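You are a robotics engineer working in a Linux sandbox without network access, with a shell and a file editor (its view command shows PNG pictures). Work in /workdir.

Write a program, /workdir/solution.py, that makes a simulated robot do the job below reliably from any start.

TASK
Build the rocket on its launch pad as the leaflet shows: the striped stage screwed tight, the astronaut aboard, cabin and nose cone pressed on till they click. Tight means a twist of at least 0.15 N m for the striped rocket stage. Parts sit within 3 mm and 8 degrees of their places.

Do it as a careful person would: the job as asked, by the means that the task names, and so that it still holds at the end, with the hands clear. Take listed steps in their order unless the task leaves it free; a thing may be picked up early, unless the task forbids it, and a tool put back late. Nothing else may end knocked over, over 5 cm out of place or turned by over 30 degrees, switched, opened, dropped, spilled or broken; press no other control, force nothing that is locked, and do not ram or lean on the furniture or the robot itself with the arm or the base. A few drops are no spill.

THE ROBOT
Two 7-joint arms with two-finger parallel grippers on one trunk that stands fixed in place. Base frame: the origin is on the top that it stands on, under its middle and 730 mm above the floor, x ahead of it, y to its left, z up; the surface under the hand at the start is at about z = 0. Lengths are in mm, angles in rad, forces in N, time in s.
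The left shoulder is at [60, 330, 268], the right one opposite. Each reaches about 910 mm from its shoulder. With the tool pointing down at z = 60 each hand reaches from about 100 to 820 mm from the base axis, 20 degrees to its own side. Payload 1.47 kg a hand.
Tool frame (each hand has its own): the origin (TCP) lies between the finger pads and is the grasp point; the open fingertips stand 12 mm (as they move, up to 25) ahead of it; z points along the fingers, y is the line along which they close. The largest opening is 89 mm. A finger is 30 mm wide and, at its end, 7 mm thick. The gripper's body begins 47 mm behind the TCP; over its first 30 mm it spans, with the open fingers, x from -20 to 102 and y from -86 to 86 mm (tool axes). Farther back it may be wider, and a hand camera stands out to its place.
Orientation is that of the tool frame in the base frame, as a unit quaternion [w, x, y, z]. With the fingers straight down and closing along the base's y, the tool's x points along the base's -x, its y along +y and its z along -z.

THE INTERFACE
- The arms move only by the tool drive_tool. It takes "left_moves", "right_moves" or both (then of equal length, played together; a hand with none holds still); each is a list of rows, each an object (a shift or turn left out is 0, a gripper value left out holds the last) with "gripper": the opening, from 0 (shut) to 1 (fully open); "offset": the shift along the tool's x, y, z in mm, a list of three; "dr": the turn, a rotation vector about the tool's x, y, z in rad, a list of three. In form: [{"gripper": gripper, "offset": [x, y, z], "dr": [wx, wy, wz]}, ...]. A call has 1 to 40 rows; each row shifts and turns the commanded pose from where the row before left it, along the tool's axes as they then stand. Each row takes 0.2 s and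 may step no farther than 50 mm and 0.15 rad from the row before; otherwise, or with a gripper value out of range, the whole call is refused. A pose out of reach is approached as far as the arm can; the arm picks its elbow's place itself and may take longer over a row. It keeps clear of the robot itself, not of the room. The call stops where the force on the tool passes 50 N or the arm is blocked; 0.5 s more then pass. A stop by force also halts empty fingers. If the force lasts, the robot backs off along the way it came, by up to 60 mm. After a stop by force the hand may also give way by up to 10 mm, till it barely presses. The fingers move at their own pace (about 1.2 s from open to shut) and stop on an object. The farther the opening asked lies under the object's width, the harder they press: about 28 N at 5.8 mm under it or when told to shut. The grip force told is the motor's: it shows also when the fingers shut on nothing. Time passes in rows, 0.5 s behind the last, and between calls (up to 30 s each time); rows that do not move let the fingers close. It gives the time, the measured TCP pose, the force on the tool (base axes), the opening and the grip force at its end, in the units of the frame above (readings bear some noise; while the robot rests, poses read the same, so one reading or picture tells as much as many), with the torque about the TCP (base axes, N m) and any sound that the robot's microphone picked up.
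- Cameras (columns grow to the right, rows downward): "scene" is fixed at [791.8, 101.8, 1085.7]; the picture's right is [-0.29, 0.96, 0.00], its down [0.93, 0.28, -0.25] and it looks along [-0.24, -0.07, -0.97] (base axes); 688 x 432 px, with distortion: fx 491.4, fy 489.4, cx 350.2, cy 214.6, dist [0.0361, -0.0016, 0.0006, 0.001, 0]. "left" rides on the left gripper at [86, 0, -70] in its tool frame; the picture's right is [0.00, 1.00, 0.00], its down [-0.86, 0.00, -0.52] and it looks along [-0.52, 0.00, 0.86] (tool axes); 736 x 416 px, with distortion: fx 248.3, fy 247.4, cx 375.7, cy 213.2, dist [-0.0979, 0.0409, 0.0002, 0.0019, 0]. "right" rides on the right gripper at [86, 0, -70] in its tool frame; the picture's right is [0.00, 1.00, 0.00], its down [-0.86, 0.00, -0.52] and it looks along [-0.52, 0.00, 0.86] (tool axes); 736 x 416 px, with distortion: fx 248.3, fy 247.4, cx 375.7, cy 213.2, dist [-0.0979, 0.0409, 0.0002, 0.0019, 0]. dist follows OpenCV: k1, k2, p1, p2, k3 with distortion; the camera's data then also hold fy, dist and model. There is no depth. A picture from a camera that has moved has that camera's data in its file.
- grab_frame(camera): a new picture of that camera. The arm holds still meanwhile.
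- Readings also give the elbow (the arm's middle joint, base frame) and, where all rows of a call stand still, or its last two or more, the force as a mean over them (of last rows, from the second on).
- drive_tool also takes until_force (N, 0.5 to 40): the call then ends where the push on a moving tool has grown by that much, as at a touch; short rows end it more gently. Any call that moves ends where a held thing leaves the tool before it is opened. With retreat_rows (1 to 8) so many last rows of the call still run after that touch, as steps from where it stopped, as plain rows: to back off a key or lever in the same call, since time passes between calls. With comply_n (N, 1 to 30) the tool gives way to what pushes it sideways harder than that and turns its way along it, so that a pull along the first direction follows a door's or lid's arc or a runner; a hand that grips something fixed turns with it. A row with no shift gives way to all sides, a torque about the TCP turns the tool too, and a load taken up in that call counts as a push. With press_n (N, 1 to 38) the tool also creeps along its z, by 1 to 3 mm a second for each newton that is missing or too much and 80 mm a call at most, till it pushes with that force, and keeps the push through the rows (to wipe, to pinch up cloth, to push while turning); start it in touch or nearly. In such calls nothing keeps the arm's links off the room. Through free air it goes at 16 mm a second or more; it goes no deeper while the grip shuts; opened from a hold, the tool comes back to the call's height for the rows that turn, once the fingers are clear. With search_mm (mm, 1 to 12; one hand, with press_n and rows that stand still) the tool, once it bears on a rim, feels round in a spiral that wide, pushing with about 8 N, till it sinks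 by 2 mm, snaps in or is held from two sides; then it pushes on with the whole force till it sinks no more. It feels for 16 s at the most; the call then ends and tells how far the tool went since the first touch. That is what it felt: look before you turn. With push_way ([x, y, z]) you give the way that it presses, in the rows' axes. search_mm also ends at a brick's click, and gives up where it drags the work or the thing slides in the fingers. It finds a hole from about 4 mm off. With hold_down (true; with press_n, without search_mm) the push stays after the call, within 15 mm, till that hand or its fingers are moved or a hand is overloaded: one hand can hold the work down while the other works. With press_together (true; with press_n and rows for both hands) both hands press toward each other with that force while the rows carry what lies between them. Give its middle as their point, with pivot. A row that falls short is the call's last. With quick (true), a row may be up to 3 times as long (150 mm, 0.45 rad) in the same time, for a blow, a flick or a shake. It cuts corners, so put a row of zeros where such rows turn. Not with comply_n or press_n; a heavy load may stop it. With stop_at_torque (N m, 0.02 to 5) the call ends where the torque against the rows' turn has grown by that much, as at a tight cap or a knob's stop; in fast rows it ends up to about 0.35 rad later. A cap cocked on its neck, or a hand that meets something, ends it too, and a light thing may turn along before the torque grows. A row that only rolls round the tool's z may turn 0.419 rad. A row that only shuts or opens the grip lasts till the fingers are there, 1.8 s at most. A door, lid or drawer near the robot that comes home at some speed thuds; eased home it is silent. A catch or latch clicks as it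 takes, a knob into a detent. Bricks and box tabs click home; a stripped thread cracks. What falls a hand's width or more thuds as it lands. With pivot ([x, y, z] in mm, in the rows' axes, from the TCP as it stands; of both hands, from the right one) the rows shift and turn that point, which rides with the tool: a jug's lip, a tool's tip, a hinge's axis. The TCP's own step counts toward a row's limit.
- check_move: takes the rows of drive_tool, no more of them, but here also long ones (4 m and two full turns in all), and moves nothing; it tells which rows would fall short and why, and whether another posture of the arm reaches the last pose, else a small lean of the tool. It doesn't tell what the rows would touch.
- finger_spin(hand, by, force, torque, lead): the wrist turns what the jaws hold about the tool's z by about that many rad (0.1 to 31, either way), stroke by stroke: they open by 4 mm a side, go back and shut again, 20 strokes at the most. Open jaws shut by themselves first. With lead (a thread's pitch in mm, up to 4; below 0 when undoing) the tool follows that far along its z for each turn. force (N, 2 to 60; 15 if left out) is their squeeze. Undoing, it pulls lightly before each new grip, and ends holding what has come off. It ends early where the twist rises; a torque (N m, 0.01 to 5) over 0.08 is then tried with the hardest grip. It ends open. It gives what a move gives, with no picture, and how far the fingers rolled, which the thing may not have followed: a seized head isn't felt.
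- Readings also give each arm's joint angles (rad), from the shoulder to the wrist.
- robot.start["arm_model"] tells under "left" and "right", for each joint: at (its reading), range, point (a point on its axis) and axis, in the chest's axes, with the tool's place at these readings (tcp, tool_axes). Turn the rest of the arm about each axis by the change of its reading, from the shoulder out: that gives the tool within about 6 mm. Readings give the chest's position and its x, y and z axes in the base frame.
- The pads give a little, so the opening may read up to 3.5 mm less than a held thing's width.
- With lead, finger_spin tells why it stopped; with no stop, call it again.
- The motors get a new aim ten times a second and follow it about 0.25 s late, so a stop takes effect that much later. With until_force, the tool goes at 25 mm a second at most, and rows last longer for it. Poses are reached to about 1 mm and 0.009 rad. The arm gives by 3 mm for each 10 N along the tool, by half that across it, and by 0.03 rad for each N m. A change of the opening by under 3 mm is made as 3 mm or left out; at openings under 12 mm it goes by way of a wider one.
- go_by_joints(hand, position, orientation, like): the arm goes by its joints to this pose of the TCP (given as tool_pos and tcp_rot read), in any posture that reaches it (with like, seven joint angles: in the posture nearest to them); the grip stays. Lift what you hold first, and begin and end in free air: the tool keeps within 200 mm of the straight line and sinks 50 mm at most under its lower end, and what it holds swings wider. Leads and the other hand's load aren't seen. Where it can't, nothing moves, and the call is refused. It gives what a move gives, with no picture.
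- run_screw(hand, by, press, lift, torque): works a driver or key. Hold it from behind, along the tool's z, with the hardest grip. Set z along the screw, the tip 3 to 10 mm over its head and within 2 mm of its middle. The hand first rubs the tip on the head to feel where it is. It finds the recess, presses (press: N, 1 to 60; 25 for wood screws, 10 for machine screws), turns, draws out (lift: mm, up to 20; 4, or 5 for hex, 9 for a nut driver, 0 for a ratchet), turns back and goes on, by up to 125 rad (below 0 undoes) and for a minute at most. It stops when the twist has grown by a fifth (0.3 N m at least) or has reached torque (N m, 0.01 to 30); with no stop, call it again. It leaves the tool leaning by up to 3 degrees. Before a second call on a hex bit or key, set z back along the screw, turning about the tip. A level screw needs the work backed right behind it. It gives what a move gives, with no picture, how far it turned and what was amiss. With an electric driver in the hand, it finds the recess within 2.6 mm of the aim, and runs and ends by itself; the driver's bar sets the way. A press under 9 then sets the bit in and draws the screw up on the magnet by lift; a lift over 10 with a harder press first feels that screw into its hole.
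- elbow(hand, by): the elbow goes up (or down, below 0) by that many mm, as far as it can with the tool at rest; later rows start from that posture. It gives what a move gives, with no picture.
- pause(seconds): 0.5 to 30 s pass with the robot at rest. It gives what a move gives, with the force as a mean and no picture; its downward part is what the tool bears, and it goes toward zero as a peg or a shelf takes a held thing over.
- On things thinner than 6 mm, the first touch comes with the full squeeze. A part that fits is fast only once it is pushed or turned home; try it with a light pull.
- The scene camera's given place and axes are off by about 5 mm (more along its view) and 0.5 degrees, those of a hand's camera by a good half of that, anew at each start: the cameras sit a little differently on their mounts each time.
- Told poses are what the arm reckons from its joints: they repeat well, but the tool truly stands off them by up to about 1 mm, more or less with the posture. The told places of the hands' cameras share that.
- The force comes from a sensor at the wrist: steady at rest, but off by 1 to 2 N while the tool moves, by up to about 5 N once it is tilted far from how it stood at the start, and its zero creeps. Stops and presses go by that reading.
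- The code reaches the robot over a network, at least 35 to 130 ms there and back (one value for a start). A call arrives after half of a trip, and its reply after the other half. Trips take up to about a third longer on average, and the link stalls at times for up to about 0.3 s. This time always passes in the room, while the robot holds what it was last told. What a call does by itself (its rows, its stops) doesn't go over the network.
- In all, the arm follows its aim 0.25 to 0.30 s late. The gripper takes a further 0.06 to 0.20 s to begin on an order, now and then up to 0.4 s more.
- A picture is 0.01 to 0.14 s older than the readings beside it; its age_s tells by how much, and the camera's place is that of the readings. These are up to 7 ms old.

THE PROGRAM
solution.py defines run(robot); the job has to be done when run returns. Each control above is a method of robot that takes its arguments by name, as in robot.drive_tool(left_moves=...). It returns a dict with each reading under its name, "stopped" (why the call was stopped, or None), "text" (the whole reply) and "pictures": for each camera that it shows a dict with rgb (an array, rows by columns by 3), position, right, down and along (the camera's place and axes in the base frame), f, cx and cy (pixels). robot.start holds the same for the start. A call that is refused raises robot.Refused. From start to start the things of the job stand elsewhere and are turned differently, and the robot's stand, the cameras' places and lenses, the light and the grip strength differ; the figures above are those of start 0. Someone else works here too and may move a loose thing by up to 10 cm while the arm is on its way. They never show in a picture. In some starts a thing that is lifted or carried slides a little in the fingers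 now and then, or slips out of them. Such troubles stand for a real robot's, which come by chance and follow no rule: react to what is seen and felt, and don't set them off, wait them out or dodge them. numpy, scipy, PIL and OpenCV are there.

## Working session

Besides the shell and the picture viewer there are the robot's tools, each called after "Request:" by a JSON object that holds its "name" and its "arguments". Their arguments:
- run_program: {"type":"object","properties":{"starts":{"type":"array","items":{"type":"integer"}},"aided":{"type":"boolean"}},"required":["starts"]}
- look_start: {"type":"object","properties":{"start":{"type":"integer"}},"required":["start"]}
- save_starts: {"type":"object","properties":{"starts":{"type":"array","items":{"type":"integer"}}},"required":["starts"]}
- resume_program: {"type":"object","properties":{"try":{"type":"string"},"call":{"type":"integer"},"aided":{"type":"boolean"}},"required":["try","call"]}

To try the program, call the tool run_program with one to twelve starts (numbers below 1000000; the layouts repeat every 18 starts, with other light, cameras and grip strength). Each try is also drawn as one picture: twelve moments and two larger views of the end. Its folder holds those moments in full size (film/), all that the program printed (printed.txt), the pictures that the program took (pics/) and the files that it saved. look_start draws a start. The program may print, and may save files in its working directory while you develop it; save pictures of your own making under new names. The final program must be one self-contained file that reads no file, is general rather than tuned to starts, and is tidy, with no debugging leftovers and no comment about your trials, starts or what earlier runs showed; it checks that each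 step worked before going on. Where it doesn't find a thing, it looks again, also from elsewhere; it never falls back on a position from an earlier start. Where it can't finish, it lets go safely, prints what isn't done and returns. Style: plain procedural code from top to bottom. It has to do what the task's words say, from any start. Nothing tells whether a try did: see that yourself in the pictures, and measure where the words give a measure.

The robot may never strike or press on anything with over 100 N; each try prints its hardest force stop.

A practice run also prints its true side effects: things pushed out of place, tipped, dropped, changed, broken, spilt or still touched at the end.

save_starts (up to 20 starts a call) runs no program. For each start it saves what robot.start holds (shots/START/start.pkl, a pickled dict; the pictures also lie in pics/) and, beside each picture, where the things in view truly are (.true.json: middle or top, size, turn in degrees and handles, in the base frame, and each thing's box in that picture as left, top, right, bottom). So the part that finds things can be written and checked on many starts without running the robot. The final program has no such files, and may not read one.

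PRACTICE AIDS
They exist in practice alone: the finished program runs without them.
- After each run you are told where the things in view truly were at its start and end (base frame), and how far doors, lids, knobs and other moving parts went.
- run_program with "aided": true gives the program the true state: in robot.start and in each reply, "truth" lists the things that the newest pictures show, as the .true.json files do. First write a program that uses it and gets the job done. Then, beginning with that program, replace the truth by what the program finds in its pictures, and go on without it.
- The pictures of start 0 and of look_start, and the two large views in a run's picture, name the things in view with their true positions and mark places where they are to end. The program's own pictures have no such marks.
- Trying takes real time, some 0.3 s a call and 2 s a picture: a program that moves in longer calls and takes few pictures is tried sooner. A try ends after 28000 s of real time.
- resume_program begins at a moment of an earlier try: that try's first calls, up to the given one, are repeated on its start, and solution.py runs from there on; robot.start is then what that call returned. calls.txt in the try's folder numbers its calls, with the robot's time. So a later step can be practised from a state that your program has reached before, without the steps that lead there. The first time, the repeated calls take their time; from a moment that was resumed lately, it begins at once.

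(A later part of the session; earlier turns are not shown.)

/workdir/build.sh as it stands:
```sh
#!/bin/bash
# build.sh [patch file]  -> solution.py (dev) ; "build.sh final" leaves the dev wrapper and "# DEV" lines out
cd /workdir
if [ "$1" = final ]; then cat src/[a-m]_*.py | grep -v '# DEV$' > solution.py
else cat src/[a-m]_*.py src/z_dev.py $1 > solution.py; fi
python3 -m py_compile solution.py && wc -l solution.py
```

```bash
cd /workdir && bash build.sh final; python3 tmp/lint.py; cat src/j_build.py src/m_main.py
```

```text
2156 solution.py
unused ['run'] dups set()
undefined outline_places {'fft'}
longest 135


# ------------------------------------------------------------------------------------ building

# For each kind of part: the part that guides it, its seat in that part's frame, and how far over the
# seat it enters, is held from all sides, and is in.
SEATS = {
    "nozzle": ("pad", shift(z=12), 92, 62, 27),
    "tail": ("pad", shift(z=36), 68, 42, 2.5),
    "fin": ("tail", shift(13.45, 0, -17), 39, 33, 2.5),
    "ring": ("pad", shift(z=80), 24, 0, 2.5),
    "stage": ("pad", shift(z=90), 14, 0, 8.5),
    "cabin": ("stage", shift(z=50), 7, 0, 3.5),
    "astronaut": ("cabin", shift(z=12), 28, 0, 3.3),
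    "nose": ("cabin", shift(z=32.7), 26, 0, 3.8),
}
NOZZLE_DROP = 25
OFFSETS = np.array(list(itertools.product(np.arange(-3, 3.1, 0.2), repeat=2)))
TIGHT = 0.21
THREAD_PITCH = 1.25
WRIST_SWING = 2.6


def seats_of(name):
    """The poses in which a part would be in its place."""
    base, seat, *_ = SEATS[kind_of(name)]
    seats = [pose_of(base) @ spin(angle) @ seat for angle in turns_of("tail" if name in FINS else name)]
    return [seat for seat in seats if name not in FINS
            or all(np.linalg.norm((seat - pose_of(other))[:3, 3]) > 8 for other in FINS if other in STATE["rocket"])]


def nearest_seat(name):
    return min(seats_of(name), key=lambda seat: np.linalg.norm((seat - pose_of(name))[:3]))


def height_over(seat, name, view):
    """How high a view shows a part over its seat; infinite if it does not show it there at all."""
    shape, others = SHAPES[kind_of(name)], solids([name], seat[:3, 3], 150)
    poses = [seat, scan(shape, seat, [view], np.array([shift(z=height) for height in np.arange(0, 16, 0.5)]), others)]
    poses = [fit(shape, pose, [view], (2.5, 1.5), (0.5, 0.5, 1.5, 0.01, 0.01, 0.02), others=others) for pose in poses]
    shares = [edge_share(shape, pose, [view], others) for pose in poses]
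    print('   over seat', np.array(shares), np.array([(pose - seat)[2, 3] for pose in poses]))  # DEV
    return ((poses[1] if shares[1] > shares[0] + 0.02 else poses[0]) - seat)[2, 3] if max(shares) > 0.2 else np.inf


def sight_on_rocket(name, hand, paint=0.0):
    """Looks where the rocket is and how high over its seat a part stands. Gives that height; infinite if less
    than the asked share of the part's paint shows there. Of a fin that is the paint on its top, within the slot."""
    view = snap(hand)
    if not track_rocket([view], but=name):
        return np.inf
    height = height_over(nearest_seat(name), name, view)
    note(name, shift(z=min(height, 20)) @ nearest_seat(name))
    shown = paint_support(SHAPES["fin's top" if name in FINS else name], pose_of(name), [view], solids([name], middle_of(name), 150))
    print('   paint shown', round(shown, 2))  # DEV
    return height if shown >= paint else np.inf


def take_as_seated(name):
    """Counts a part to the rocket if it was seen in its place. Tells whether it was."""
    pose, seat = pose_of(name), nearest_seat(name)
    miss = (pose - seat)[:3, 3]
    show('seat check', pose, seat)  # DEV
    proud = {"stage": 8.5, "cabin": 3.5, "nose": 3.8}.get(name, 2.2)
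    seated = np.linalg.norm(miss[:2]) < 2.5 and -2.5 < miss[2] < proud and angle_between(pose[:3, 2], Z) < 0.12
    if seated:
        note(name, shift(z=miss[2] * (name == "stage")) @ seat)
        STATE["rocket"].append(name)
    return seated


def bring(hand, name):
    """Carries the held part over its seat and measures both there. Gives the tool's pose at the seat."""
    thing = STATE["things"][name]
    base, _, entry, *_ = SEATS[thing["kind"]]
    for _ in range(4):
        k = visit(hand, [shift(z=entry + 14) @ seat @ inverse(thing["in hand"]) for seat in seats_of(name)], 3)
        if k is None:
            raise Trouble(f"the {hand} hand can't bring the {name} to the rocket")
        view = look_in_hand(hand)
        before = pose_of("pad")  # DEV
        if not track_rocket([view]):
            find_rocket()
            continue
        show('pad moved', pose_of("pad"), before); b4 = pose_of(base)  # DEV
        others = solids([base], middle_of(base), 150)
        guide = fit(SHAPES[base], pose_of(base), [view], (2.5, 1.5), (1, 1, 0.1, 0.001, 0.001, 0.01), others=others)
        show('guide ' + base, guide, b4)  # DEV
        goal = guide @ inverse(pose_of(base)) @ seats_of(name)[k] @ inverse(thing["in hand"])
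        if np.linalg.norm((shift(z=entry + 14) @ goal - STATE["aim"][hand])[:3, 3]) < 6:
            return goal
    raise Trouble(f"the {name} did not come to rest over its place")


def fit_from_aside(name, own, aside):
    """How a fin over the rocket sits in the fingers, by its own hand's view and by one from its side.
    The rocket shows how far the two arms disagree."""
    shape, tool, pad = SHAPES["fin"], own["tool"], pose_of("pad")
    if track_rocket([aside]):
        aside["told"] = shift(*(pad - pose_of("pad"))[:3, 3]) @ aside["told"]
        move_rocket(pad)
    pose, others = tool @ STATE["things"][name]["in hand"], solids([name], tool[:3, 3], 150)
    steps = itertools.product(np.arange(-8, 9), [0], np.arange(-10, 11), [0], np.arange(-8, 9) * 0.035, [0])
    changes = np.array([moved(np.eye(4), np.array(step), shape["middle"]) for step in steps])
    pose = scan(SHAPES["fin's outline"], pose, [aside], changes, others)
    pose = fit(shape, pose, [own, aside], (2, 2, 1.5), (2, 0.2, 2, 0.004, 0.05, 0.004), tool[:3, :3], others)
    print('   aside share', edge_share(shape, pose, [aside], others), edge_share(shape, pose, [own], others))  # DEV
    return inverse(tool) @ pose if edge_share(shape, pose, [aside], others) > 0.25 else STATE["things"][name]["in hand"]


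def look_from_aside(hand):
    """Has the other hand look how a fin sits in the fingers, as its own hand's camera sees it edge on."""
    name, other = STATE["held"][hand], other_hand(hand)
    stations = np.array(list(itertools.product((0, np.pi), (0, 0.4, -0.4, 0.8, -0.8), (210, 250, 300, 350), (-0.45, -0.7))))
    choices = [looking_at(middle_of(name), distance, heading(told_pose(hand)[:3, 1]) + side + turned, pitch)
               for side, turned, distance, pitch in stations]
    if visit(other, choices, prices=3 * stations[:, 1] ** 2 + stations[:, 2] / 40) is not None:
        STATE["things"][name]["in hand"] = fit_from_aside(name, snap(hand), snap(other))
        park(other)


def likeliest_offset(misses, doubt):
    """Where to try next, beside the goal: near it, but away from the offsets that missed."""
    chance = (1 + (OFFSETS ** 2).sum(1) / doubt ** 2) ** -2
    for miss in misses:
        chance *= 1 - 0.85 * np.exp(-((OFFSETS - miss) ** 2).sum(1) / 0.3)
    return OFFSETS[chance.argmax()]


def lower(hand, height, pace, force):
    """Moves the tool down to a height, or till it touches with a force. Tells whether it touched."""
    return bool(drive(hand, shift(z=height - STATE["aim"][hand][2, 3]) @ STATE["aim"][hand], pace, until_force=force)["stopped"])


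def insert(hand, name, goal, doubt):
    """Lowers the held part to its seat. Where it lands on a rim, it lifts it and tries beside that
    point. Tells whether the part is in."""
    _, _, entry, guided, inside = SEATS[kind_of(name)]
    end = goal[2, 3] + (NOZZLE_DROP if name == "nozzle" else -2)
    drive(hand, shift(z=entry + 5) @ goal, 6)
    tare(hand)
    lowest, misses, force = np.inf, [], 4
    while len(misses) < 5 * doubt:
        if not lower(hand, max(end, STATE["aim"][hand][2, 3] - 8), 1.3, force):
            lower(hand, end, 2.2, 4)
        *aside, left = (told_pose(hand) - goal)[:3, 3]
        print('   left', round(left, 1), np.array(aside), felt(hand))  # DEV
        if left < inside:
            return True
        if left < lowest - 1.5:
            lowest, misses, force = left, [], 8
        elif left < guided:
            break
        else:
            misses.append(aside)
            twist = (0, 0.04, -0.04, 0, 0.08, -0.08)[len(misses) % 6] * (name == "tail")
            drive(hand, shift(*likeliest_offset(misses, doubt), left + 3) @ goal @ spin(twist), 6)
            force = 4
    drive(hand, shift(z=goal[2, 3] + entry + 14 - STATE["aim"][hand][2, 3]) @ STATE["aim"][hand], 3)
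    return False


def fetch(name, attempt):
    """Takes a part in the grasp that it is put on with, after standing it up where that is needed.
    Gives the hand, or None if the part is in its place already."""
    seats = [shift(z=NOZZLE_DROP * (name == "nozzle")) @ seat for seat in seats_of(name)]
    for _ in range(5):
        (hand, views), cost = locate(name, attempt), np.inf
        if take_as_seated(name):
            return None
        if pose_of(name)[2, 2] > 0.4:
            hand, cost, plan = choose_hand(hand, lambda hand: plan_mounting(hand, name, seats), 7)
        if np.isfinite(cost) and (name in FINS or cost < 25 or cost < plan_turning(hand, name)[0] + 12):
            pick_up(hand, name, views, *plan)
            return hand
        if name not in FINS or abs(pose_of(name)[2, 1]) < 0.5:
            rearrange(nearest_hands(middle_of(name))[0], name, views)
            continue
        hand, cost, plan = choose_hand(hand, lambda hand: plan_edge_grasp(hand, name), 20)
        if np.isfinite(cost):
            pick_up(hand, name, views, *plan)
            return hand_over(hand, name)
        drag_clear(name)
    raise Trouble(f"the {name} did not come to stand")


def put_on(name, attempt):
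    """Fetches a part and puts it on the rocket."""
    hand = fetch(name, attempt)
    if hand is None:
        return
    STATE["clicks"] = 0
    for doubt in (1.0, 1.3, 1.8, 3.0):
        if insert(hand, name, bring(hand, name), doubt):
            break
        if name in FINS:
            look_from_aside(hand)
    else:
        raise Trouble(f"the {name} does not go in")
    if felt(hand)[2] > 1.5:
        bear_down(hand, 0, 1)
    back_off(hand)
    if sight_on_rocket(name, hand, 0.15) > 10 or not take_as_seated(name):
        raise Trouble(f"the {name} is not seen in its place")


def come_over(name, attempt, tool, gap):
    """Takes a hand to where it will grip or press a part of the rocket, given as the tool's pose
    on that part. Gives the hand and that pose, as a last look has it."""
    hand = nearest_hands(middle_of(name))[attempt % 3 == 2]
    park(other_hand(hand))
    for _ in range(3):
        tools = [spin(angle) @ tool for angle in turns_of(name)]
        k = visit(hand, [shift(z=APPROACH) @ pose_of(name) @ choice for choice in tools], 5)
        if k is None:
            break
        if track_rocket([snap(hand)]):
            set_gap(hand, gap)
            return hand, pose_of(name) @ tools[k]
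        find_rocket()
    raise Trouble(f"the {hand} hand can't get at the {name}")


def wrist_roll(hand):
    """How far the wrist has rolled about the tool's z."""
    return joint_angles(hand)[6] * roll_sense(hand)


def screw_on(hand, angle, **options):
    """Turns the tool to the right, following the thread. Tells whether it was stopped."""
    goal = STATE["aim"][hand] @ spin(angle) @ shift(z=THREAD_PITCH * angle / (2 * np.pi))
    return bool(drive(hand, goal, twist=0.1, **options)["stopped"])


def run_down(hand):
    """Turns the gripped stage till it resists or the wrist's swing is used up. Tells whether it resists."""
    for angle in [(WRIST_SWING - wrist_roll(hand)) / 4] * 4:
        bear_down(hand, 14, 2)
        stopped = angle > 0 and screw_on(hand, angle, stop_at_torque=0.09)
        print('   roll', round(wrist_roll(hand), 2), stopped, felt(hand), told_pose(hand)[:3, 3])  # DEV
        if stopped:
            return True
    return False


def tighten(hand):
    """Turns the gripped stage in small steps while it resists. Gives the torque that it came to."""
    bear_down(hand, 20)
    torques = [0.0] * 4
    while len(torques) < 30 and wrist_roll(hand) < WRIST_SWING + 0.3:
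        screw_on(hand, 0.025)
        torques.append(felt(hand)[5])
        print('   tighten', round(wrist_roll(hand), 2), felt(hand), told_pose(hand)[:3, 3])  # DEV
        if np.median(torques[-5:]) >= TIGHT or len(torques) > 12 and np.median(torques[-7:]) < 0.06:
            break
    return np.median(torques[-5:])


def screw_tight(name, attempt):
    """Turns the stage down the stud, stroke by stroke, till it resists with the torque TIGHT."""
    hand, goal = come_over(name, attempt, grasp_pose(name, 0), 64)
    drive(hand, goal, 10, until_force=6)
    twist = 0.0
    for _ in range(8):
        for _ in range(2):
            drive(hand, STATE["aim"][hand] @ spin(max(-WRIST_SWING - wrist_roll(hand), -3)), twist=0.4)
        if sight_on_rocket(name, hand) > 10:
            raise Trouble("the stage is not seen on its stud")
        STATE["aim"][hand] = tool = told_pose(hand)
        show('stage from tool', pose_of(name), STATE["aim"][hand])  # DEV
        drive(hand, frame((pose_of(name) @ grasp_pose(name, 0))[:3, 3], swing(tool[:3, 2], -Z) @ tool[:3, :3]), 3)
        tare(hand)
        if abs(set_gap(hand, 0) - GRIPS[name][0]) > 3:
            raise Trouble("the fingers missed the stage")
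        if twist > 0.1 or run_down(hand):
            twist = tighten(hand)
        bear_down(hand, 0, 1)
        set_gap(hand, 64)
        if twist >= TIGHT:
            break
    drive(hand, shift(z=APPROACH) @ STATE["aim"][hand], 15)
    if sight_on_rocket(name, hand) > 2.5 or twist < TIGHT:
        raise Trouble("the stage is not tight on its seat")
    note(name, nearest_seat(name))


def press_home(name, attempt):
    """Presses on the cabin's floor or the nose's tip with shut fingertips till it clicks."""
    if STATE["clicks"]:
        return
    top, aside = {"cabin": (16.7, 0), "nose": (69.4, 3.5)}[name]
    hand, goal = come_over(name, attempt, pointing_down(top * Z, 0) @ shift(0, aside, -finger_reach(0)), 0)
    drive(hand, shift(z=28 if name == "cabin" else 10) @ goal, 10)
    tare(hand)
    drive(hand, shift(z=-5) @ goal, 2.2, until_force=4)
    if abs((told_pose(hand) - goal)[2, 3] - 1) > 3.5:
        raise Trouble(f"the fingers did not land on the {name}")
    for force in (9, 15, 21, 27, 33, 38, 42):
        if not STATE["clicks"]:
            bear_down(hand, force, 2)
            print('   press', force, (told_pose(hand) - goal)[:3, 3], felt(hand))  # DEV
    bear_down(hand, 0, 1)
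    drive(hand, shift(z=APPROACH) @ STATE["aim"][hand], 10)
    if not STATE["clicks"]:
        raise Trouble(f"the {name} did not click")


def make_room(name, attempt):
    """Moves loose parts that lie on or against the launch pad to a board."""
    for part in itertools.chain(*LOOK_ALIKES):
        if part in STATE["things"] and np.linalg.norm((middle_of(part) - middle_of(name))[:2]) < 62 + SHAPES[part]["radius"]:
            hand, views = locate(part, attempt)
            rearrange(hand, part, views)


# ------------------------------------------------------------------------------------- the job

STEPS = [(make_room, "pad"), (put_on, "nozzle"), (put_on, "tail"), *[(put_on, fin) for fin in FINS], (put_on, "ring"),
         (put_on, "stage"), (screw_tight, "stage"), (put_on, "cabin"), (press_home, "cabin"), (put_on, "astronaut"),
         (put_on, "nose"), (press_home, "nose")]


def lay_down(hand):
    """Lowers the held part straight down till it touches."""
    tare(hand)
    lower(hand, 0, 4, 3)


def free_hands():
    """Brings both hands clear and empty after a step that failed."""
    for hand in HANDS:
        for way in (set_down, lay_down):
            try:
                if STATE["held"][hand]:
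                    drive(hand, shift(z=50 * (way is set_down)) @ STATE["aim"][hand], 10)
                    way(hand)
            except (Trouble, STATE["robot"].Refused) as trouble:
                print(trouble)
        if STATE["aim"][hand][2, 3] < 280 or STATE["held"][hand]:
            back_off(hand)


def do_step(step, name):
    """Tries a step till it works, seven times at the most. Tells whether it did."""
    for attempt in range(7):
        try:
            step(name, attempt)
            return True
        except (Trouble, STATE["robot"].Refused) as trouble:
            print(f"{step.__name__} {name}: {trouble}")
            free_hands()
    return False


def run(robot):
    begin(robot)
    homes = {hand: shift(z=max(0, 350 - pose[2, 3])) @ pose for hand, pose in STATE["aim"].items()}
    done = 0
    try:
        survey()
        while done < len(STEPS) and do_step(*STEPS[done]):
            done += 1
        for hand in HANDS:
            visit(hand, [homes[hand]])
    except (Trouble, robot.Refused) as trouble:
        print(trouble)
    print("Not done:", ", ".join(f"{step.__name__} {name}" for step, name in STEPS[done:]) or "nothing")
```

```bash
cd /workdir && cat runs/050_start303/log.txt | cut -c1-220 | head -150
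```

```text
resumed /workdir/ckpt/208.3_400_438.pkl 0.6000000000000227
   search fin 1 2 130 0.48 at [553.7 330.4  43.1] tilt 2 | truth off [-0.3  0.4  0.1] tilt 2 dyaw 0.1
   seat check [220.28 148.6   -6.03] deg [-0.58  2.16 54.11]
   planned left 3.7475052498759442
   last look, share 0.49 [-0.07 -0.47  0.48] deg [-0.26  0.11  0.36]
   gripped fin 1 4.0 25.3
TRUTH moved nose cone [465. 545.  23.] [461. 547.  22.] at 231.7 step fin 1
   truth in hand fin 1 [ 0.4 -0.6  2. ] dtilt -0.5
   in hand evidence [43. 47. 38. 38. 47. 38. 37. 32. 42. 35. 25. 30. 23. 32. 31. 42.]
   pixels 0.0
   in hand [ 0.03 -0.02  0.02] deg [-0.02 -0.02 -0.  ]
   truth in hand fin 1 [ 0.5 -0.2  1.1] dtilt 1.0
   in hand evidence [47. 51. 40. 40. 40. 45. 38. 40. 43. 33. 33. 35. 33. 35. 33. 44.]
   pixels 0.0
   in hand [ 0.05 -0.03  0.04] deg [-0.06 -0.03  0.  ]
   track [0.56 0.56 0.55] [-0.14  0.93  0.33] yaw 0.3
   pad moved [0.39 0.85 0.33] deg [-0.07  0.04  0.29]
   guide tail [0.07 0.24 0.02] deg [-0.02 -0.    0.18]
   left 40.5 [ 0.82 -0.04] [ 0.2   0.    0.1  -0.02  0.    0.01]
   left 40.4 [ 0.72 -0.04] [ 0.2  -0.4   0.7   0.06  0.02  0.01]
   left 0.3 [0.22 0.06] [ 0.4  -0.1   0.2   0.03  0.08  0.  ]
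   track [0.59 0.58 0.57] [-0.26  0.   -0.03] yaw 0.2
   over seat [0.58 0.57] [0.27 0.56]
   paint shown 0.63
STAGED hidden fin 1
put_on fin 1: the fin 1 is not seen in its place
   search fin 1 2 130 0.48 at [417.3  85.8  50. ] tilt 1 | truth off [ 0.3 -0.2  1. ] tilt 1 dyaw 0.1
   seat check [-1.22 -0.59  0.24] deg [-0.24  0.65 -0.24]
== 4 put_on fin 2 time 268.0 call 39 real 67 shots 8
   search fin 2 2 130 0.49 at [503.6 333.2  43.2] tilt 1 | truth off [-0.4  1.2  0.2] tilt 2 dyaw 0.2
   seat check [181.59 175.53  -6.23] deg [-0.55  1.29 53.9 ]
   planned left 1.1935378981003955
   last look, share 0.69 [-0.27 -0.11  0.32] deg [-0.05  0.04  0.31]
   gripped fin 2 4.0 25.8
TRUTH slid fin 2 [-1.8 -0.  27.2] dtilt 0.6
   in hand evidence [22. 23. 23. 19. 23. 26. 22. 24. 26. 23. 28. 21. 25. 21. 22. 15.]
   pixels 0.0
   in hand [-0.   -0.03 -0.  ] deg [-0.08 -0.   -0.  ]
TRUTH slid fin 2 [-1.3  0.7 26.8] dtilt 2.0
   in hand evidence [18. 21. 21. 14. 22. 22. 18. 23. 24. 19. 21. 24. 20. 18. 20. 13.]
   pixels 0.0
   in hand [ 0.    0.23 -0.01] deg [-0.18  0.    0.13]
   track [0.6  0.59 0.58] [ 0.32 -0.33 -0.3 ] yaw -0.8
   pad moved [ 0.09 -0.45 -0.3 ] deg [ 0.02 -0.   -0.79]
   guide tail [ 0.06 -0.09  0.01] deg [ 0.   -0.   -0.12]
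STAGED beside the slot
   left 41.1 [-1.67 -2.13] [ 1.5   0.9  -0.9   0.02 -0.07  0.01]
   left 27.0 [-0.97 -1.63] [ 1.3   0.7  -0.4   0.07 -0.15  0.  ]
   left 27.0 [-0.97 -1.53] [ 0.8   0.7   0.1   0.05 -0.15  0.  ]
TRUTH moved launch pad [436.  56.  52.] [445.  61.  55.] at 311.0 step fin 2
TRUTH moved rocket nozzle [437.  55.  24.] [444.  60.  27.] at 311.0 step fin 2
TRUTH moved slotted tail section [436.  55.  58.] [446.  62.  71.] at 311.0 step fin 2
TRUTH slid fin 2 [-4.6 -0.2 27.3] dtilt 6.0
   track [0.18 0.33 0.32] [7.52 5.61 0.07] yaw 0.3
   aside share 0.11142123830530008 0.48774104336106094
not reached left [472.  79. 125.] [ 0.55  0.17  0.    2.14 -0.    0.83  1.12]
not reached left [460.  20. 125.] [ 0.66  0.24  0.    2.05 -0.01  0.85 -0.34]
not reached left [401.  33. 125.] [ 0.72  0.08  0.    2.27  0.    0.79 -1.86]
put_on fin 2: the left hand can't bring the fin 2 to the rocket
TRUTH moved launch pad [445.  61.  55.] [442.  59.  52.] at 335.9 step fin 2
TRUTH moved slotted tail section [446.  62.  71.] [442.  60.  58.] at 335.9 step fin 2
TRUTH slid fin 2 [-3.1 -0.9 26.7] dtilt -7.4
   in hand evidence [-4.  8. -5.  7. 13. -6.  8. 16. -6.  8. 18. -9. 11.  5. -5.  7.]
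   pixels 17.53899426979592
   in hand [ 0.49 -0.46  8.71] deg [ 0.87 -1.24 -0.16]
   set down lean 32.0 tool 33.0 [415.18 464.67  50.84]
   search fin 2 2 130 0.48 at [412.2 472.2  30. ] tilt 41 | truth off [-0.8 -0.8 -1. ] tilt 33 dyaw -0.8
   seat check [191.93 366.31 -26.8 ] deg [ 20.85 -37.67  55.9 ]
   planned left 7.408011609002632
   planned right inf
   planned left 7.408011609002632
   last look, share 0.51 [-0.97 -0.38  3.84] deg [0.7  3.93 0.68]
   gripped fin 2 4.0 25.4
TRUTH slid fin 2 [ 0.2 -0.1  2.4] dtilt -5.5
   in hand evidence [24. 25. 15. 22. 25. 11. 22. 17. 11. 25. 17.  9. 28. 25. 16. 17.]
   pixels 0.0
   in hand [-0.    0.01 -0.  ] deg [-0.04  0.   -0.01]
TRUTH slid fin 2 [1.  0.4 2.4] dtilt 5.0
   in hand evidence [25. 26. 20. 18. 26. 16. 19. 20. 15. 20. 19. 11. 24. 26. 20. 14.]
   pixels 0.0
   in hand [ 0.   -0.01 -0.01] deg [ 0.03  0.   -0.03]
   track [0.2  0.63 0.62] [ 6.01  4.18 -0.06] yaw -0.2
   pad moved [ 7.32  0.29 -0.06] deg [ 0.    0.01 -0.23]
   guide tail [ 0.04 -0.   -0.  ] deg [ 0.   -0.   -0.15]
TRUTH slid fin 2 [ 1.6 -0.   3.1] dtilt 5.0
   in hand evidence [25. 28. 18. 19. 26. 19. 19. 17. 15. 20. 18. 10. 25. 28. 22. 14.]
   pixels 0.0
   in hand [ 0.01 -0.02 -0.02] deg [ 0.01  0.   -0.03]
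   track [0.65 0.65 0.61] [-0.02  0.1   0.1 ] yaw 0.2
   pad moved [0.03 0.09 0.1 ] deg [-0.    0.01  0.22]
   guide tail [0.06 0.02 0.  ] deg [-0.   -0.01  0.07]
   left 40.4 [ 0.38 -0.56] [ 0.1  -0.1   0.9   0.04  0.03  0.  ]
   left 40.4 [ 0.68 -0.56] [-0.3   0.1   0.7  -0.   -0.02  0.  ]
   left 40.4 [ 0.48 -0.46] [ 0.1  -0.1   0.9   0.04  0.03  0.  ]
   left 40.3 [ 0.58 -0.06] [ 0.2   0.2   0.8  -0.    0.04  0.  ]
   left 40.4 [0.58 0.24] [ 0.   -0.1   0.7   0.04  0.01  0.  ]
   left 28.1 [-0.52  0.84] [-0.1   0.3  -0.1   0.02  0.   -0.01]
   left 27.3 [-0.32  0.84] [-0.4   0.9   0.4  -0.    0.03 -0.01]
TRUTH slid fin 2 [1.5 0.5 2.2] dtilt 5.0
   track [0.65 0.64 0.61] [ 0.65 -1.27 -0.16] yaw -0.2
   aside share 0.6654268559510003 0.5844474012617331
   truth in hand fin 2 [-0.  -0.   1.9] dtilt 0.0
   in hand evidence [25. 24. 17. 17. 23. 15. 21. 22. 13. 24. 16. 10. 21. 27. 19. 13.]
   pixels 0.0
   in hand [ 0.01 -0.01 -0.03] deg [ 0.03 -0.   -0.02]
   track [0.65 0.64 0.63] [ 0.   -0.67  0.04] yaw 0.2
   pad moved [-0.36 -0.57  0.04] deg [ 0.   -0.02  0.2 ]
   guide tail [-0.18 -0.33  0.  ] deg [0.   0.   0.25]
   left 40.6 [ 0.98 -0.09] [-0.2   0.5   0.3  -0.06  0.    0.  ]
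   left 40.5 [ 0.68 -0.09] [-0.2   0.4   0.3  -0.05 -0.02  0.  ]
   left 40.4 [ 0.58 -0.29] [ 0.    0.5   0.2  -0.06  0.04  0.  ]
   left 40.5 [0.48 0.11] [ 0.   -0.1   0.5   0.02  0.03  0.  ]
   left 0.7 [-0.72  0.21] [0.3  0.1  0.3  0.   0.05 0.  ]
   track [0.6  0.6  0.58] [-0.32  0.38 -0.09] yaw -0.4
   over seat [0.67 0.66] [0.82 1.12]
   paint shown 0.91
   seat check [0.   0.   0.82] deg [ 0. -0. -0.]
== 5 put_on fin 3 time 438.1 call 149 real 325 shots 26
   search fin 3 2 130 0.47 at [453.5 335.4  43. ] tilt 2 | truth off [-0.5  0.4 -0. ] tilt 2 dyaw 0.0
   seat check [129.82 207.79  -5.95] deg [-0.37  1.94 54.65]
   planned left 5.152264640453752
   last look, share 0.50 [-0.26 -0.65  0.67] deg [-0.42  0.29  0.4 ]
   gripped fin 3 4.0 25.8
   truth in hand fin 3 [ 1.1 -0.4  0.4] dtilt -0.3
   in hand evidence [48. 49. 36. 38. 40. 42. 36. 33. 42. 33. 22. 28. 21. 35. 27. 41.]
   pixels 0.0
   in hand [ 0.01 -0.03 -0.01] deg [-0.02 -0.01 -0.02]
   truth in hand fin 3 [ 0.4 -0.   0.7] dtilt 1.0
   in hand evidence [53. 54. 40. 43. 41. 45. 43. 42. 48. 42. 32. 36. 31. 39. 34. 47.]
   pixels 0.0
   in hand [-0.01  0.01 -0.02] deg [-0.04 -0.01  0.01]
   track [0.57 0.56 0.56] [-0.1  -0.13  0.75] yaw 0.4
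   pad moved [-0.15 -0.06  0.75] deg [ 0.02 -0.12  0.4 ]
   guide tail [-0.04 -0.05 -0.01] deg [ 0.   -0.02 -0.12]
   left 39.7 [ 0.87 -0.32] [-0.3  -0.3   0.7   0.05 -0.09 -0.01]
   left 39.5 [ 0.47 -0.42] [-0.1   0.    0.4   0.02 -0.02  0.  ]
   left -0.6 [ 0.07 -0.12] [ 0.4  -0.1   1.5   0.04 -0.04  0.  ]
   track [0.59 0.58 0.57] [ 0.13 -0.09 -0.12] yaw 0.3
   over seat [0.56 0.57] [0.11 0.36]
   paint shown 0.63
STAGED hidden fin 3
put_on fin 3: the fin 3 is not seen in its place
   search fin 3 2 130 0.50 at [412.1  40.3  49.8] tilt 1 | truth off [0.1 0.3 0.8] tilt 1 dyaw -1.1
   seat check [-0.3   0.55 -0.5 ] deg [ 0.61 -0.22 -1.08]
== 6 put_on fin 4 time 494.1 call 187 real 394 shots 34
   search fin 4 2 130 0.50 at [403.9 338.   43.2] tilt 2 | truth off [-0.1  1.   0.2] tilt 2 dyaw 0.2
   seat check [ 92.74 235.34  -6.89] deg [-0.84  1.47 54.22]
   planned left 1.7493781208686368
   last look, share 0.66 [-0.25 -0.05  0.15] deg [0.02 0.24 0.28]
   gripped fin 4 4.0 25.0
```

```bash
cd /workdir && cat src/i_grasp.py; ls runs/050_start303/pics | head -40
```

```text
# ------------------------------------------------------------------------------------ handling

# For each kind of part: its width between the pads; the point that it is put on by and how far the
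# fingertips go past that point; and the point that it is turned over by.
GRIPS = {
    "nozzle": (41.5, (0, 0, 4), 2, (0, 0, 6)),
    "tail": (48, (0, 0, 30), 11, (0, 0, 22)),
    "fin": (4, (29, 0, 39), 11, (26, 0, 30)),
    "ring": (52, (0, 0, 5), 3, (0, 0, 11)),
    "stage": (48, (0, 0, 36), 12, (0, 0, 30)),
    "cabin": (48, (0, 0, 24), 11, (0, 0, 20)),
    "astronaut": (16, (0, 0, 37), 6, (0, 0, 19)),
    "nose": (55, (0, 0, 13), 8, (0, 0, 12)),
}
APPROACH = 45
LYING = {"nose": 2.0, "nozzle": 1.97}  # how far the axis of a lying cone is from upright
FIN_SPAN = 45  # from the back of a fin's rib to its outer edge
HAND_OVER = 13  # how much higher a fin is taken from the other hand
FIN_STANCE = spin(FIN_TIPS[1], Y)  # a loose fin stands on its tip and the foot of its rib


def grasp_pose(kind, azimuth):
    """The tool's pose, in the part's frame, that a kind of part is put on with."""
    width, point, bite, _ = GRIPS[kind]
    return pointing_down(point, azimuth) @ shift(z=bite - finger_reach(width))


def turns_of(kind):
    """The turns about its axis that leave a kind of part as it was."""
    return {"fin": np.zeros(1), "tail": np.arange(4) * np.pi / 2}.get(kind, np.arange(16) * np.pi / 8)


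def open_grasps(hand, name, grasps, costs, width):
    """Yields those of some grasps that the hand can make, the easiest first: each one's index and
    cost, the fingers' opening and the posture that the approach starts from. One that failed costs more."""
    thing = STATE["things"][name]
    tools, body = thing["pose"] @ np.array(grasps), np.array([ball for ball in hand_balls(width) if ball[3] > 10])
    fair = np.array([k for k, tool in enumerate(tools) if tool[2, 2] < -0.35 and abs(tool[2, 1]) < 0.4
                     and (depth(thing["shape"], carry(grasps[k], body[:, :3])) + body[:, 3]).max() < 0], int)
    for tried in STATE["grasps tried"]:
        unlike = np.linalg.norm((tools - tried)[:, :3, 3], axis=1) / 15 + np.linalg.norm((tools - tried)[:, :3, :3], axis=(1, 2))
        costs = costs + 10 * np.exp(-unlike ** 2)
    for gap in (width + 16, width + 8)[:2 * bool(len(fair))]:
        joints, effort = postures(hand, tools[fair] @ shift(z=finger_reach(width) - finger_reach(gap)), gap, spare=[name], least=0.3)
        effort += np.array(costs)[fair] + 6 * np.abs(tools[fair, 2, 1]) + 3 * (1 + tools[fair, 2, 2]) + 3 * (gap < width + 16)
        for k in np.argsort(effort)[:min(12, np.isfinite(effort).sum())]:
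            way = straight_way(hand, joints[k], tools[fair[k]] @ shift(z=-APPROACH))
            if way is not None and clearance(hand, way, gap, spare=[name]) > 0.3:
                yield fair[k], effort[k], gap, way[-1]


def best_grasp(hand, name, grasps, costs, width, sequel):
    """The easiest of some grasps that the hand can get to, counting what sequel says it costs to
    go on from there. Gives the cost, the grasp, the part's width in it, the opening and the posture."""
    best = (np.inf,)
    for k, cost, gap, posture in open_grasps(hand, name, grasps, costs, width):
        if cost + 0.3 < best[0]:
            cost += sequel(k)
            if cost < best[0] and plan_travel(hand, pose_of(name) @ grasps[k] @ shift(z=-APPROACH), posture):
                best = cost, grasps[k], width, gap, posture
    return best


def plan_mounting(hand, name, seats):
    """The best grasp for putting a part on one of its seats."""
    kind = kind_of(name)
    azimuths = np.array([0, np.pi]) if kind == "fin" else heading(pose_of(name)[2, :3]) + np.arange(24) * np.pi / 12
    grasps = [grasp_pose(kind, azimuth) for azimuth in azimuths]
    return best_grasp(hand, name, grasps, 2.5 * (azimuths > 0) * (kind == "fin"), GRIPS[kind][0],
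                      lambda k: postures(hand, [seat @ grasps[k] for seat in seats], GRIPS[kind][0], spare=[name], least=0.3)[1].min())


def free_spots(name):
    """The three places on the boards that are farthest from other parts, for each board."""
    spots = []
    for board, places in (("hull board", itertools.product((-60, 0, 60), (-80, 0, 80))), ("fin board", ((55, -80), (55, 80)))):
        if board in STATE["things"]:
            points = carry(pose_of(board), np.array([(x, y, 12.0) for x, y in places]))
            room = np.min([-depth(thing["shape"], carry(inverse(thing["pose"]), points + 10 * Z))
                           for other, thing in STATE["things"].items() if other not in (name, board)], 0)
            spots += [points[k] for k in np.argsort(-room)[:3] if room[k] > 50]
    return spots


def side_grasp(kind, azimuth, lean):
    """The tool's pose, in the part's frame, that takes a round part across its axis or a fin by its faces."""
    width, _, _, point = GRIPS[kind]
    return pointing_down(point, azimuth, lean) @ shift(z=min(width / 3, 11) - finger_reach(width))


def plan_setting_down(hand, name, grasp):
    """Ways to set down a part that is held by a grasp, the best first: each one's cost and tool pose.
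    It may lean as far as it rights itself from; else it is laid where a next grasp can stand it up."""
    shape, kind = SHAPES[kind_of(name)], kind_of(name)
    standing = FIN_STANCE @ grasp if name in FINS else grasp
    lean, side = angle_between(standing[:3, 2], -Z), np.sign(standing[2, 0] + 1e-9)
    steady = 0.1 if name in FINS else 0.65 * np.arctan2(shape["corners"][:, 0].max(), shape["middle"][2])
    spots = sorted(free_spots(name), key=lambda spot: np.linalg.norm(spot - shoulder_of(hand)))[:3]
    ways = [(np.inf, None)]
    for left, price in ((0, 0), (steady / 2, 1), (steady, 5), (LYING.get(kind, np.pi / 2), 14)):
        if price < ways[0][0] and abs(lean - left) < 1.2 and left < 2 * lean + 0.01 and spots:
            tools = np.array([pointing_down(spot, yaw, side * (lean - left)) for spot in spots for yaw in np.arange(8) * np.pi / 4])
            tools[:, 2, 3] -= (carry(inverse(grasp), shape["corners"]) @ tools[0, 2, :3]).min()
            parts = tools @ inverse(grasp)
            costs = price + postures(hand, tools, GRIPS[kind][0] + 14, spare=[name], least=0.3)[1]
            costs += np.linalg.norm((parts[:, :3, 3] + 200 * parts[:, :3, 2] - TABLE_MIDDLE)[:, :2], axis=1) / 200
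            if left > 1 and name not in FINS:
                again = [side_grasp(kind, heading(parts[0, 2, :3]) + azimuth, tilt) for azimuth, tilt in ((0, 1.1), (np.pi, -1.1))]
                efforts = [postures(hand, parts @ other, GRIPS[kind][0] + 16, spare=[name], least=0.3)[1] for other in again]
                costs += np.min(efforts, 0).clip(0, 10)
            ways = sorted(ways + list(zip(costs, tools)), key=lambda way: way[0])
    return ways


def plan_turning(hand, name):
    """The best grasp for setting a part down elsewhere, upright if it can be."""
    kind, up = kind_of(name), pose_of(name)[2, :3]
    azimuths = (0, np.pi) if name in FINS else heading(up) + np.arange(0, 2 * np.pi, np.pi / 6 if abs(up[2]) > 0.8 else np.pi)
    choices = list(itertools.product(azimuths, np.arange(-2.6, 2.61, 0.2), (0, 4, 8)))
    grasps = [shift(*lift * up) @ side_grasp(kind, azimuth, lean) for azimuth, lean, lift in choices]
    return best_grasp(hand, name, grasps, [0.5 * lift + 4 * abs(lean) for _, lean, lift in choices], GRIPS[kind][0],
                      lambda k: plan_setting_down(hand, name, grasps[k])[0][0])


def plan_edge_grasp(hand, name):
    """The best grasp for taking a fin that lies flat by its rib and its outer edge."""
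    up, lifts = np.sign(pose_of(name)[2, 1]) * Y, np.arange(5.0)
    across = frame((FIN_SPAN / 2, 0, 25), np.array([-Z, np.cross(up, Z), -up]).T)
    grasps = [across @ shift(z=2.5 - lift - finger_reach(FIN_SPAN)) for lift in lifts]
    return best_grasp(hand, name, grasps, 2 * lifts, FIN_SPAN, lambda k: 0)


def fit_in_hand(name, view):
    """How a held part sits in the fingers: as it did, unless the view bears out a slide clearly better."""
    thing, tool = STATE["things"][name], view["tool"]
    shape, others = thing["shape"], solids([name], tool[:3, 3], 150)
    ahead, roll = (0.12, 0.004) if name in FINS else (1, 0.1)
    poses = [fit(shape, tool @ thing["in hand"], [view], (3, 2, 1.5), (ahead, 0.2, 0.15, 0.004, 0.003, roll), tool[:3, :3], others)]
    for slide, swivel in itertools.product((0, 3, 6, 10, -3), (0, 0.12, -0.12)):
        pose = tool @ shift(z=slide) @ spin(swivel, Y) @ thing["in hand"]
        poses.append(fit(shape, pose, [view], (5, 3, 2, 1.5), (ahead, 0.3, 4, 0.01, 0.1, roll), tool[:3, :3], others))
    evidence = [(edge_support(shape, pose, [view], others) - 0.2).sum() for pose in poses]
    print('   in hand evidence', np.round(evidence))  # DEV
    evidence[0] += 0.15 * abs(evidence[0]) + 5
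    best = poses[np.argmax(evidence)]
    pixels = np.abs(project(view, carry(best, shape["corners"])) - project(view, carry(poses[0], shape["corners"]))).max()
    print('   pixels', pixels)  # DEV
    return inverse(tool) @ (poses[0] if name in FINS and pixels < 4.5 else best)


def look_in_hand(hand):
    """Measures how the part sits in the fingers. Gives the view."""
    view, name = snap(hand), STATE["held"][hand]
    thing = STATE["things"][name]
    was = thing["in hand"]  # DEV
    thing["in hand"] = fit_in_hand(name, view)
    show('in hand', thing["in hand"] @ inverse(was))  # DEV
    note(name, view["tool"] @ thing["in hand"])
    return view


def pick_up(hand, name, views, grasp, width, gap, posture):
    """Takes a part by a planned grasp, after a last look, and lifts it. For the edges of a flat fin
    the fingertips go down to what it lies on. If the other hand holds the part, that lets go."""
    thing = STATE["things"][name]
    STATE["grasps tried"].append(thing["pose"] @ grasp)
    set_gap(hand, gap)
    if not travel(hand, thing["pose"] @ grasp @ shift(z=-APPROACH), posture):
        raise Trouble(f"the {hand} hand did not get to the {name}")
    view = snap(hand)
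    before = thing["pose"]  # DEV
    measure(name, views + [view])
    share = judge(thing["shape"], thing["pose"], [view], solids([name], middle_of(name), 150))[1]
    show(f'last look, share {share:.2f}', thing["pose"], before)  # DEV
    if share < 0.11:
        raise Trouble(f"the {name} is no longer where it was")
    tare(hand)
    drive(hand, thing["pose"] @ grasp @ shift(z=-30), 20)
    drive(hand, thing["pose"] @ grasp, 4, until_force=6)
    if np.linalg.norm((told_pose(hand) - thing["pose"] @ grasp)[:3, 3]) > 3:
        raise Trouble(f"the fingers met something beside the {name}")
    if width == FIN_SPAN:
        drive(hand, STATE["aim"][hand] @ shift(z=7), 1.3, until_force=3)
        print('   floor', told_pose(hand)[2, 3] - finger_reach(gap), felt(hand))  # DEV
        bear_down(hand, 0, 1)
        grasp = inverse(thing["pose"]) @ told_pose(hand)
    gap = set_gap(hand, 0)
    print('   gripped', name, gap, STATE["now"][hand + "_gripper_force"])  # DEV
    if not max(width - 3.6, 1.5) < gap < width + 3:
        raise Trouble(f"the fingers missed the {name}")
    if STATE["held"][other_hand(hand)]:
        back_off(other_hand(hand))
    STATE["held"][hand], thing["in hand"], thing["width"] = name, inverse(grasp), gap
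    drive(hand, shift(z=35) @ STATE["aim"][hand], 12)
    look_in_hand(hand)


def back_off(hand):
    """Opens the fingers and draws them back."""
    STATE["held"][hand] = None
    set_gap(hand, max(finger_gap(hand) + 14, 20))
    drive(hand, STATE["aim"][hand] @ shift(z=-APPROACH), 15)


def set_down(hand):
    """Sets the held part down on a free place of a board."""
    name = STATE["held"][hand]
    thing = STATE["things"][name]
    for _ in range(3):
        grasp = inverse(thing["in hand"])
        goals = [tool for cost, tool in plan_setting_down(hand, name, grasp)[:8] if np.isfinite(cost)]
        goal = next((tool for tool in goals if visit(hand, [shift(z=25) @ tool], 2) is not None), None)
        if goal is None:
            raise Trouble(f"no free place for the {name}")
        look_in_hand(hand)
        if angle_between(thing["in hand"][:3, 2], grasp[2, :3]) < 0.06:
            break
    print('   set down lean', np.degrees(angle_between(thing["pose"][:3, 2], Z)).round(), 'tool', np.degrees(angle_between(goal[:3, 2], -Z)).round(), middle_of(name))  # DEV
    tare(hand)
    drive(hand, shift(z=-8) @ goal, 2.5, until_force=3)
    bear_down(hand, 0, 1)
    back_off(hand)
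    axis = thing["pose"][:3, 2]
    if axis[2] > 0.7 and name not in FINS:
        thing["pose"] = frame(thing["pose"][:3, 3] * [1, 1, 0] + 12 * Z, swing(axis, Z) @ thing["pose"][:3, :3])


def choose_hand(hand, planner, easy):
    """Plans a grasp with a hand and, unless that is easy, with the other one too. Gives the better hand, its cost and its plan."""
    costs = []
    for hand in (hand, other_hand(hand), hand):
        park(other_hand(hand))
        cost, *plan = planner(hand)
        print('   planned', hand, cost)  # DEV
        if cost < easy or costs and cost <= costs[-1]:
            break
        costs.append(cost)
    return hand, cost, plan


def plan_slides(name):
    """The shifts by which a part can slide freely, those that end with the most room for a hand first."""
    thing, middle = STATE["things"][name], middle_of(name)
    spots = carry(thing["pose"], thing["shape"]["spots"][:150]) + 2 * Z
    slides = np.array([[distance * level(angle) for distance in range(15, 136, 15)] for angle in np.arange(16) * np.pi / 8])
    room, head_room = 25, 120
    for key, other in STATE["things"].items():
        if key != name:
            back, raised = inverse(other["pose"]), 14 * Z * (key in FLAT and spots[:, 2].min() > 10)
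            room = np.minimum(room, -depth(other["shape"], carry(back, spots + raised + slides[:, :, None])).max(2))
            head_room = np.minimum(head_room, -depth(other["shape"], carry(back, middle * [1, 1, 0] + 130 * Z + slides)))
    worth = room + head_room - (np.linalg.norm(slides, axis=2) + np.linalg.norm(middle + slides - TABLE_MIDDLE, axis=2)) / 12
    for place in thing.setdefault("slid from", []) + [middle]:
        worth -= 60 * np.exp(-((middle + slides - place) ** 2).sum(2) / 35 ** 2)
    worth -= 30 * np.cumsum(room < 1.5, axis=1)
    return [slides[way, worth[way].argmax()] for way in np.argsort(-worth.max(1))]


def drag_clear(name):
    """Slides a part that can't be taken toward more room, with shut fingertips on top of it."""
    thing = STATE["things"][name]
    spots = carry(thing["pose"], thing["shape"]["spots"])
    close = spots[np.linalg.norm((spots - spots.mean(0))[:, :2], axis=1) < 14]
    top = np.r_[spots.mean(0)[:2], close[:, 2].max() if len(close) else spots[:, 2].max()]
    tools = np.array([pointing_down(top, yaw, pitch) @ shift(z=-finger_reach(0))
                      for pitch in (0, 0.4, -0.4) for yaw in np.arange(12) * np.pi / 6])
    for slide, hand in itertools.product(plan_slides(name)[:5], nearest_hands(top)):
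        park(other_hand(hand))
        set_gap(hand, 0)
        costs = sum(postures(hand, shift(*share * slide + 6 * Z) @ tools, spare=[name], least=0.3)[1]
                    for share in np.linspace(0, 1, 5))
        k = visit(hand, shift(z=APPROACH) @ tools, 2, costs / 2 + 5 * (1 + tools[:, 2, 2]))
        if k is not None:
            thing["slid from"].append(middle_of(name))
            tare(hand)
            if drive(hand, shift(z=-12) @ tools[k], 4, until_force=3)["stopped"]:
                bear_down(hand, 5, 2)
                drive(hand, shift(*slide) @ STATE["aim"][hand], 2.5, until_force=10)
            note(name, shift(*(told_pose(hand) - tools[k])[:2, 3]) @ thing["pose"])
            drive(hand, shift(z=APPROACH) @ STATE["aim"][hand], 12)
            return
    raise Trouble(f"no way to get at the {name}")


def rearrange(hand, name, views):
    """Moves a part that is badly placed for taking to a free place, upright if it can."""
    hand, cost, plan = choose_hand(hand, lambda hand: plan_turning(hand, name), 20)
    if np.isfinite(cost):
        pick_up(hand, name, views, *plan)
        set_down(hand)
    else:
        drag_clear(name)


def hand_over(giver, name):
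    """Holds a fin upright for the other hand, which takes it by its faces. Gives that hand."""
    taker, side, grasp = other_hand(giver), (1 if giver == "left" else -1), inverse(STATE["things"][name]["in hand"])
    grasps = [shift(z=HAND_OVER) @ grasp_pose("fin", azimuth) for azimuth in (0, np.pi)]
    poses = np.array([shift(x, side * y, 190) @ spin(-side * angle - heading(grasp[:3, 2]))
                      for x in (440, 520) for y in (-120, 0, 120) for angle in (0.8, 1.2, 1.6)])
    if visit(giver, poses @ grasp, prices=np.min([postures(taker, poses @ other, least=-np.inf)[1] for other in grasps], 0)) is None:
        raise Trouble(f"the {giver} hand can't hold out the {name}")
    views = look_closely(taker, middle_of(name))
    if not views or not find([name], views, middle_of(name), 30):
        raise Trouble(f"the {name} is not seen in the {giver} hand")
    cost, *plan = best_grasp(taker, name, grasps, (0, 2.5), GRIPS["fin"][0], lambda k: 0)
    if np.isinf(cost):
        raise Trouble(f"the {taker} hand can't take over the {name}")
    pick_up(taker, name, views, *plan)
    park(giver)
    return taker
125_left.json
125_left.png
128_left.json
128_left.png
132_left.json
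132_left.png
138_left.json
138_left.png
142_left.json
142_left.png
152_left.json
152_left.png
159_left.json
159_left.png
161_left.json
161_left.png
167_left.json
167_left.png
169_left.json
169_left.png
173_left.json
173_left.png
179_left.json
179_left.png
183_left.json
183_left.png
192_left.json
192_left.png
193_right.json
193_right.png
208_left.json
208_left.png
219_left.json
219_left.png
221_left.json
221_left.png
227_left.json
227_left.png
232_left.json
232_left.png
```

```bash
cd /workdir && ls runs/050_start303/pics | grep png | sort -n | tr '\n' ' '; echo; sed -n 1,400p runs/050_start303/calls.txt | grep -n -i grab | head -30; cat tmp/seq.py; cat tmp/offl.py; cat tmp/stance2.py
```

```text
125_left.png 128_left.png 132_left.png 138_left.png 142_left.png 152_left.png 159_left.png 161_left.png 167_left.png 169_left.png 173_left.png 179_left.png 183_left.png 192_left.png 193_right.png 208_left.png 219_left.png 221_left.png 227_left.png 232_left.png 237_left.png 241_left.png 259_left.png 260_right.png 266_left.png 280_left.png 287_left.png 289_left.png 293_left.png 298_left.png 303_left.png 312_left.png 318_left.png 321_left.png 326_left.png 328_left.png 332_left.png 337_left.png 342_left.png 348_left.png 354_left.png 357_left.png 362_left.png 367_left.png 371_left.png 380_left.png 388_right.png 390_right.png 
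5:5 10.3 s grab_frame
7:7 13.5 s grab_frame
9:9 16.6 s grab_frame
12:12 20.7 s grab_frame
14:14 24.6 s grab_frame
16:16 27.8 s grab_frame
18:18 29.5 s grab_frame
20:20 50.5 s grab_frame
22:22 53.0 s grab_frame
25:25 88.2 s grab_frame
27:27 90.3 s grab_frame
29:29 92.4 s grab_frame
31:31 94.3 s grab_frame
33:33 95.7 s grab_frame
36:36 100.6 s grab_frame
38:38 102.9 s grab_frame
40:40 104.9 s grab_frame
42:42 106.8 s grab_frame
44:44 108.1 s grab_frame
50:50 123.5 s grab_frame
52:52 126.2 s grab_frame
55:55 133.5 s grab_frame
60:60 139.9 s grab_frame
64:64 144.6 s grab_frame
70:70 157.7 s grab_frame
77:77 165.2 s grab_frame
79:79 167.8 s grab_frame
83:83 179.2 s grab_frame
88:88 185.9 s grab_frame
92:92 192.6 s grab_frame
import cv2,glob,json,sys,numpy as np
d,a,b=sys.argv[1],int(sys.argv[2]),int(sys.argv[3]); out=sys.argv[4] if len(sys.argv)>4 else 'tmp/a.png'
num=lambda f:int(f.split('/')[-1].split('_')[0])
fs=sorted([f for f in glob.glob(f'runs/{d}/pics/*.png') if a<=num(f)<=b and 'scene' not in f],key=num); ims=[]
M=np.array([[0,1,0],[-0.8559,0,-0.5172],[-0.5172,0,0.8559]]).T
for f in fs:
    j=json.load(open(f.replace('.png','.json'))); R=np.array([j['right'],j['down'],j['along']]).T
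    t=np.round(np.array(j['position'])-R@M.T@[86,0,-70]).astype(int)
    im=cv2.imread(f)[70:340,240:510].copy()
    cv2.putText(im,f.split('/')[-1][:-4]+' '+str(t),(3,12),0,0.42,(0,255,255),1); ims.append(im)
n=6
while len(ims)%n: ims.append(ims[0]*0)
cv2.imwrite(out,np.vstack([np.hstack(ims[k:k+n]) for k in range(0,len(ims),n)])); print(len(fs))
# views from the PNG + JSON of a run of the final program
exec(open('/workdir/tmp/dev.py').read())
import json,os
def _mask(view):
    m=np.ones(view["rgb"].shape[:2],np.float32)
    if view["camera"] in HANDS: m[-40:,130:-110]=0
    view["unobstructed"]=m.copy()
    if view["camera"] in HANDS:
        D=unit([d for d in itertools.product((-1,0,1),repeat=3) if any(d)])
        for b in hand_balls(finger_gap(view['camera'])):
            c=carry(view['tool'],b[:3])
            if np.linalg.norm(c-view["told"][:3,3])>b[3]+25: cover(view,m,c+(b[3]+2)*D)
    view["free"]=m
mask_robot=_mask
def pv(run,n,gap=88.8):
    f=[f for f in glob.glob(f'/workdir/runs/{run}/pics/{n:03d}_*.json')][0]; cam=f.split('_')[-1][:-5]
    j=json.load(open(f)); j['rgb']=cv2.imread(f[:-4]+'png')[...,::-1]
    R=np.array([j['right'],j['down'],j['along']]).T
    STATE['now']={cam+'_tool_pos':np.array(j['position'])-R@CAMERA_MOUNT[:3,:3].T@[86,0,-70],cam+'_finger_gap':gap}
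    v=make_view(j,cam); v['raw']=j['rgb']; v['n']=n; return v
def nums(run): return sorted({int(os.path.basename(f).split('_')[0]) for f in glob.glob(f'/workdir/runs/{run}/pics/*.json')})
STOP_AT = 7
_PLAN = {'fin 2': ['beside'], 'fin 4': ['beside']} if 'start303' in os.getcwd() else {}
_plan_mounting = plan_mounting
def plan_mounting(hand, name, seats):
    how = (_PLAN.get(name) or [''])[0]
    if how == 'back':
        grasps = [shift(z=8) @ side_grasp('fin', a, l) for a, l in ((0, 0.6), (np.pi, -0.6))]
        return best_grasp(hand, name, grasps, np.zeros(2), 4, lambda k: 0)
    if how == 'beside':
        return best_grasp(hand, name, [grasp_pose('fin', np.pi)], np.zeros(1), 4, lambda k: 0)
    return _plan_mounting(hand, name, seats)
_bring = bring
def bring(hand, name):
    global FIN_STANCE
    how = _PLAN[name].pop(0) if _PLAN.get(name) else ''
    if how == 'back':
        keep, FIN_STANCE = FIN_STANCE, spin(-1.57, Y)
        try: set_down(hand)
        finally: FIN_STANCE = keep
        STATE['things'][name]['fallen'] = True
        raise Trouble('staged: on its back')
    if how == 'slip':
        aim = STATE['aim'][hand]
        drive(hand, shift(z=50) @ aim); drive(hand, shift(*(0.55 * (middle_of('pad') - aim[:3, 3]) * [1, 1, 0] + 30 * Z)) @ aim)
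        STATE['robot'].drive_tool(**{hand + '_moves': [{'gripper': 13 / 89}]}); set_gap(hand, 0)
    goal = _bring(hand, name)
    if how == 'beside':
        out = unit((goal[:3, 3] - middle_of('pad')) * [1, 1, 0]); print('STAGED beside the slot')
        return shift(*16 * out) @ goal
    return goal
_sight = sight_on_rocket
_HIDE = {'fin 1', 'fin 3', 'fin 4'} if _PLAN else set()
def sight_on_rocket(name, hand, paint=0.0):
    h = _sight(name, hand, paint)
    if name in _HIDE and h < 10: _HIDE.discard(name); print('STAGED hidden', name); return np.inf
    return h
```

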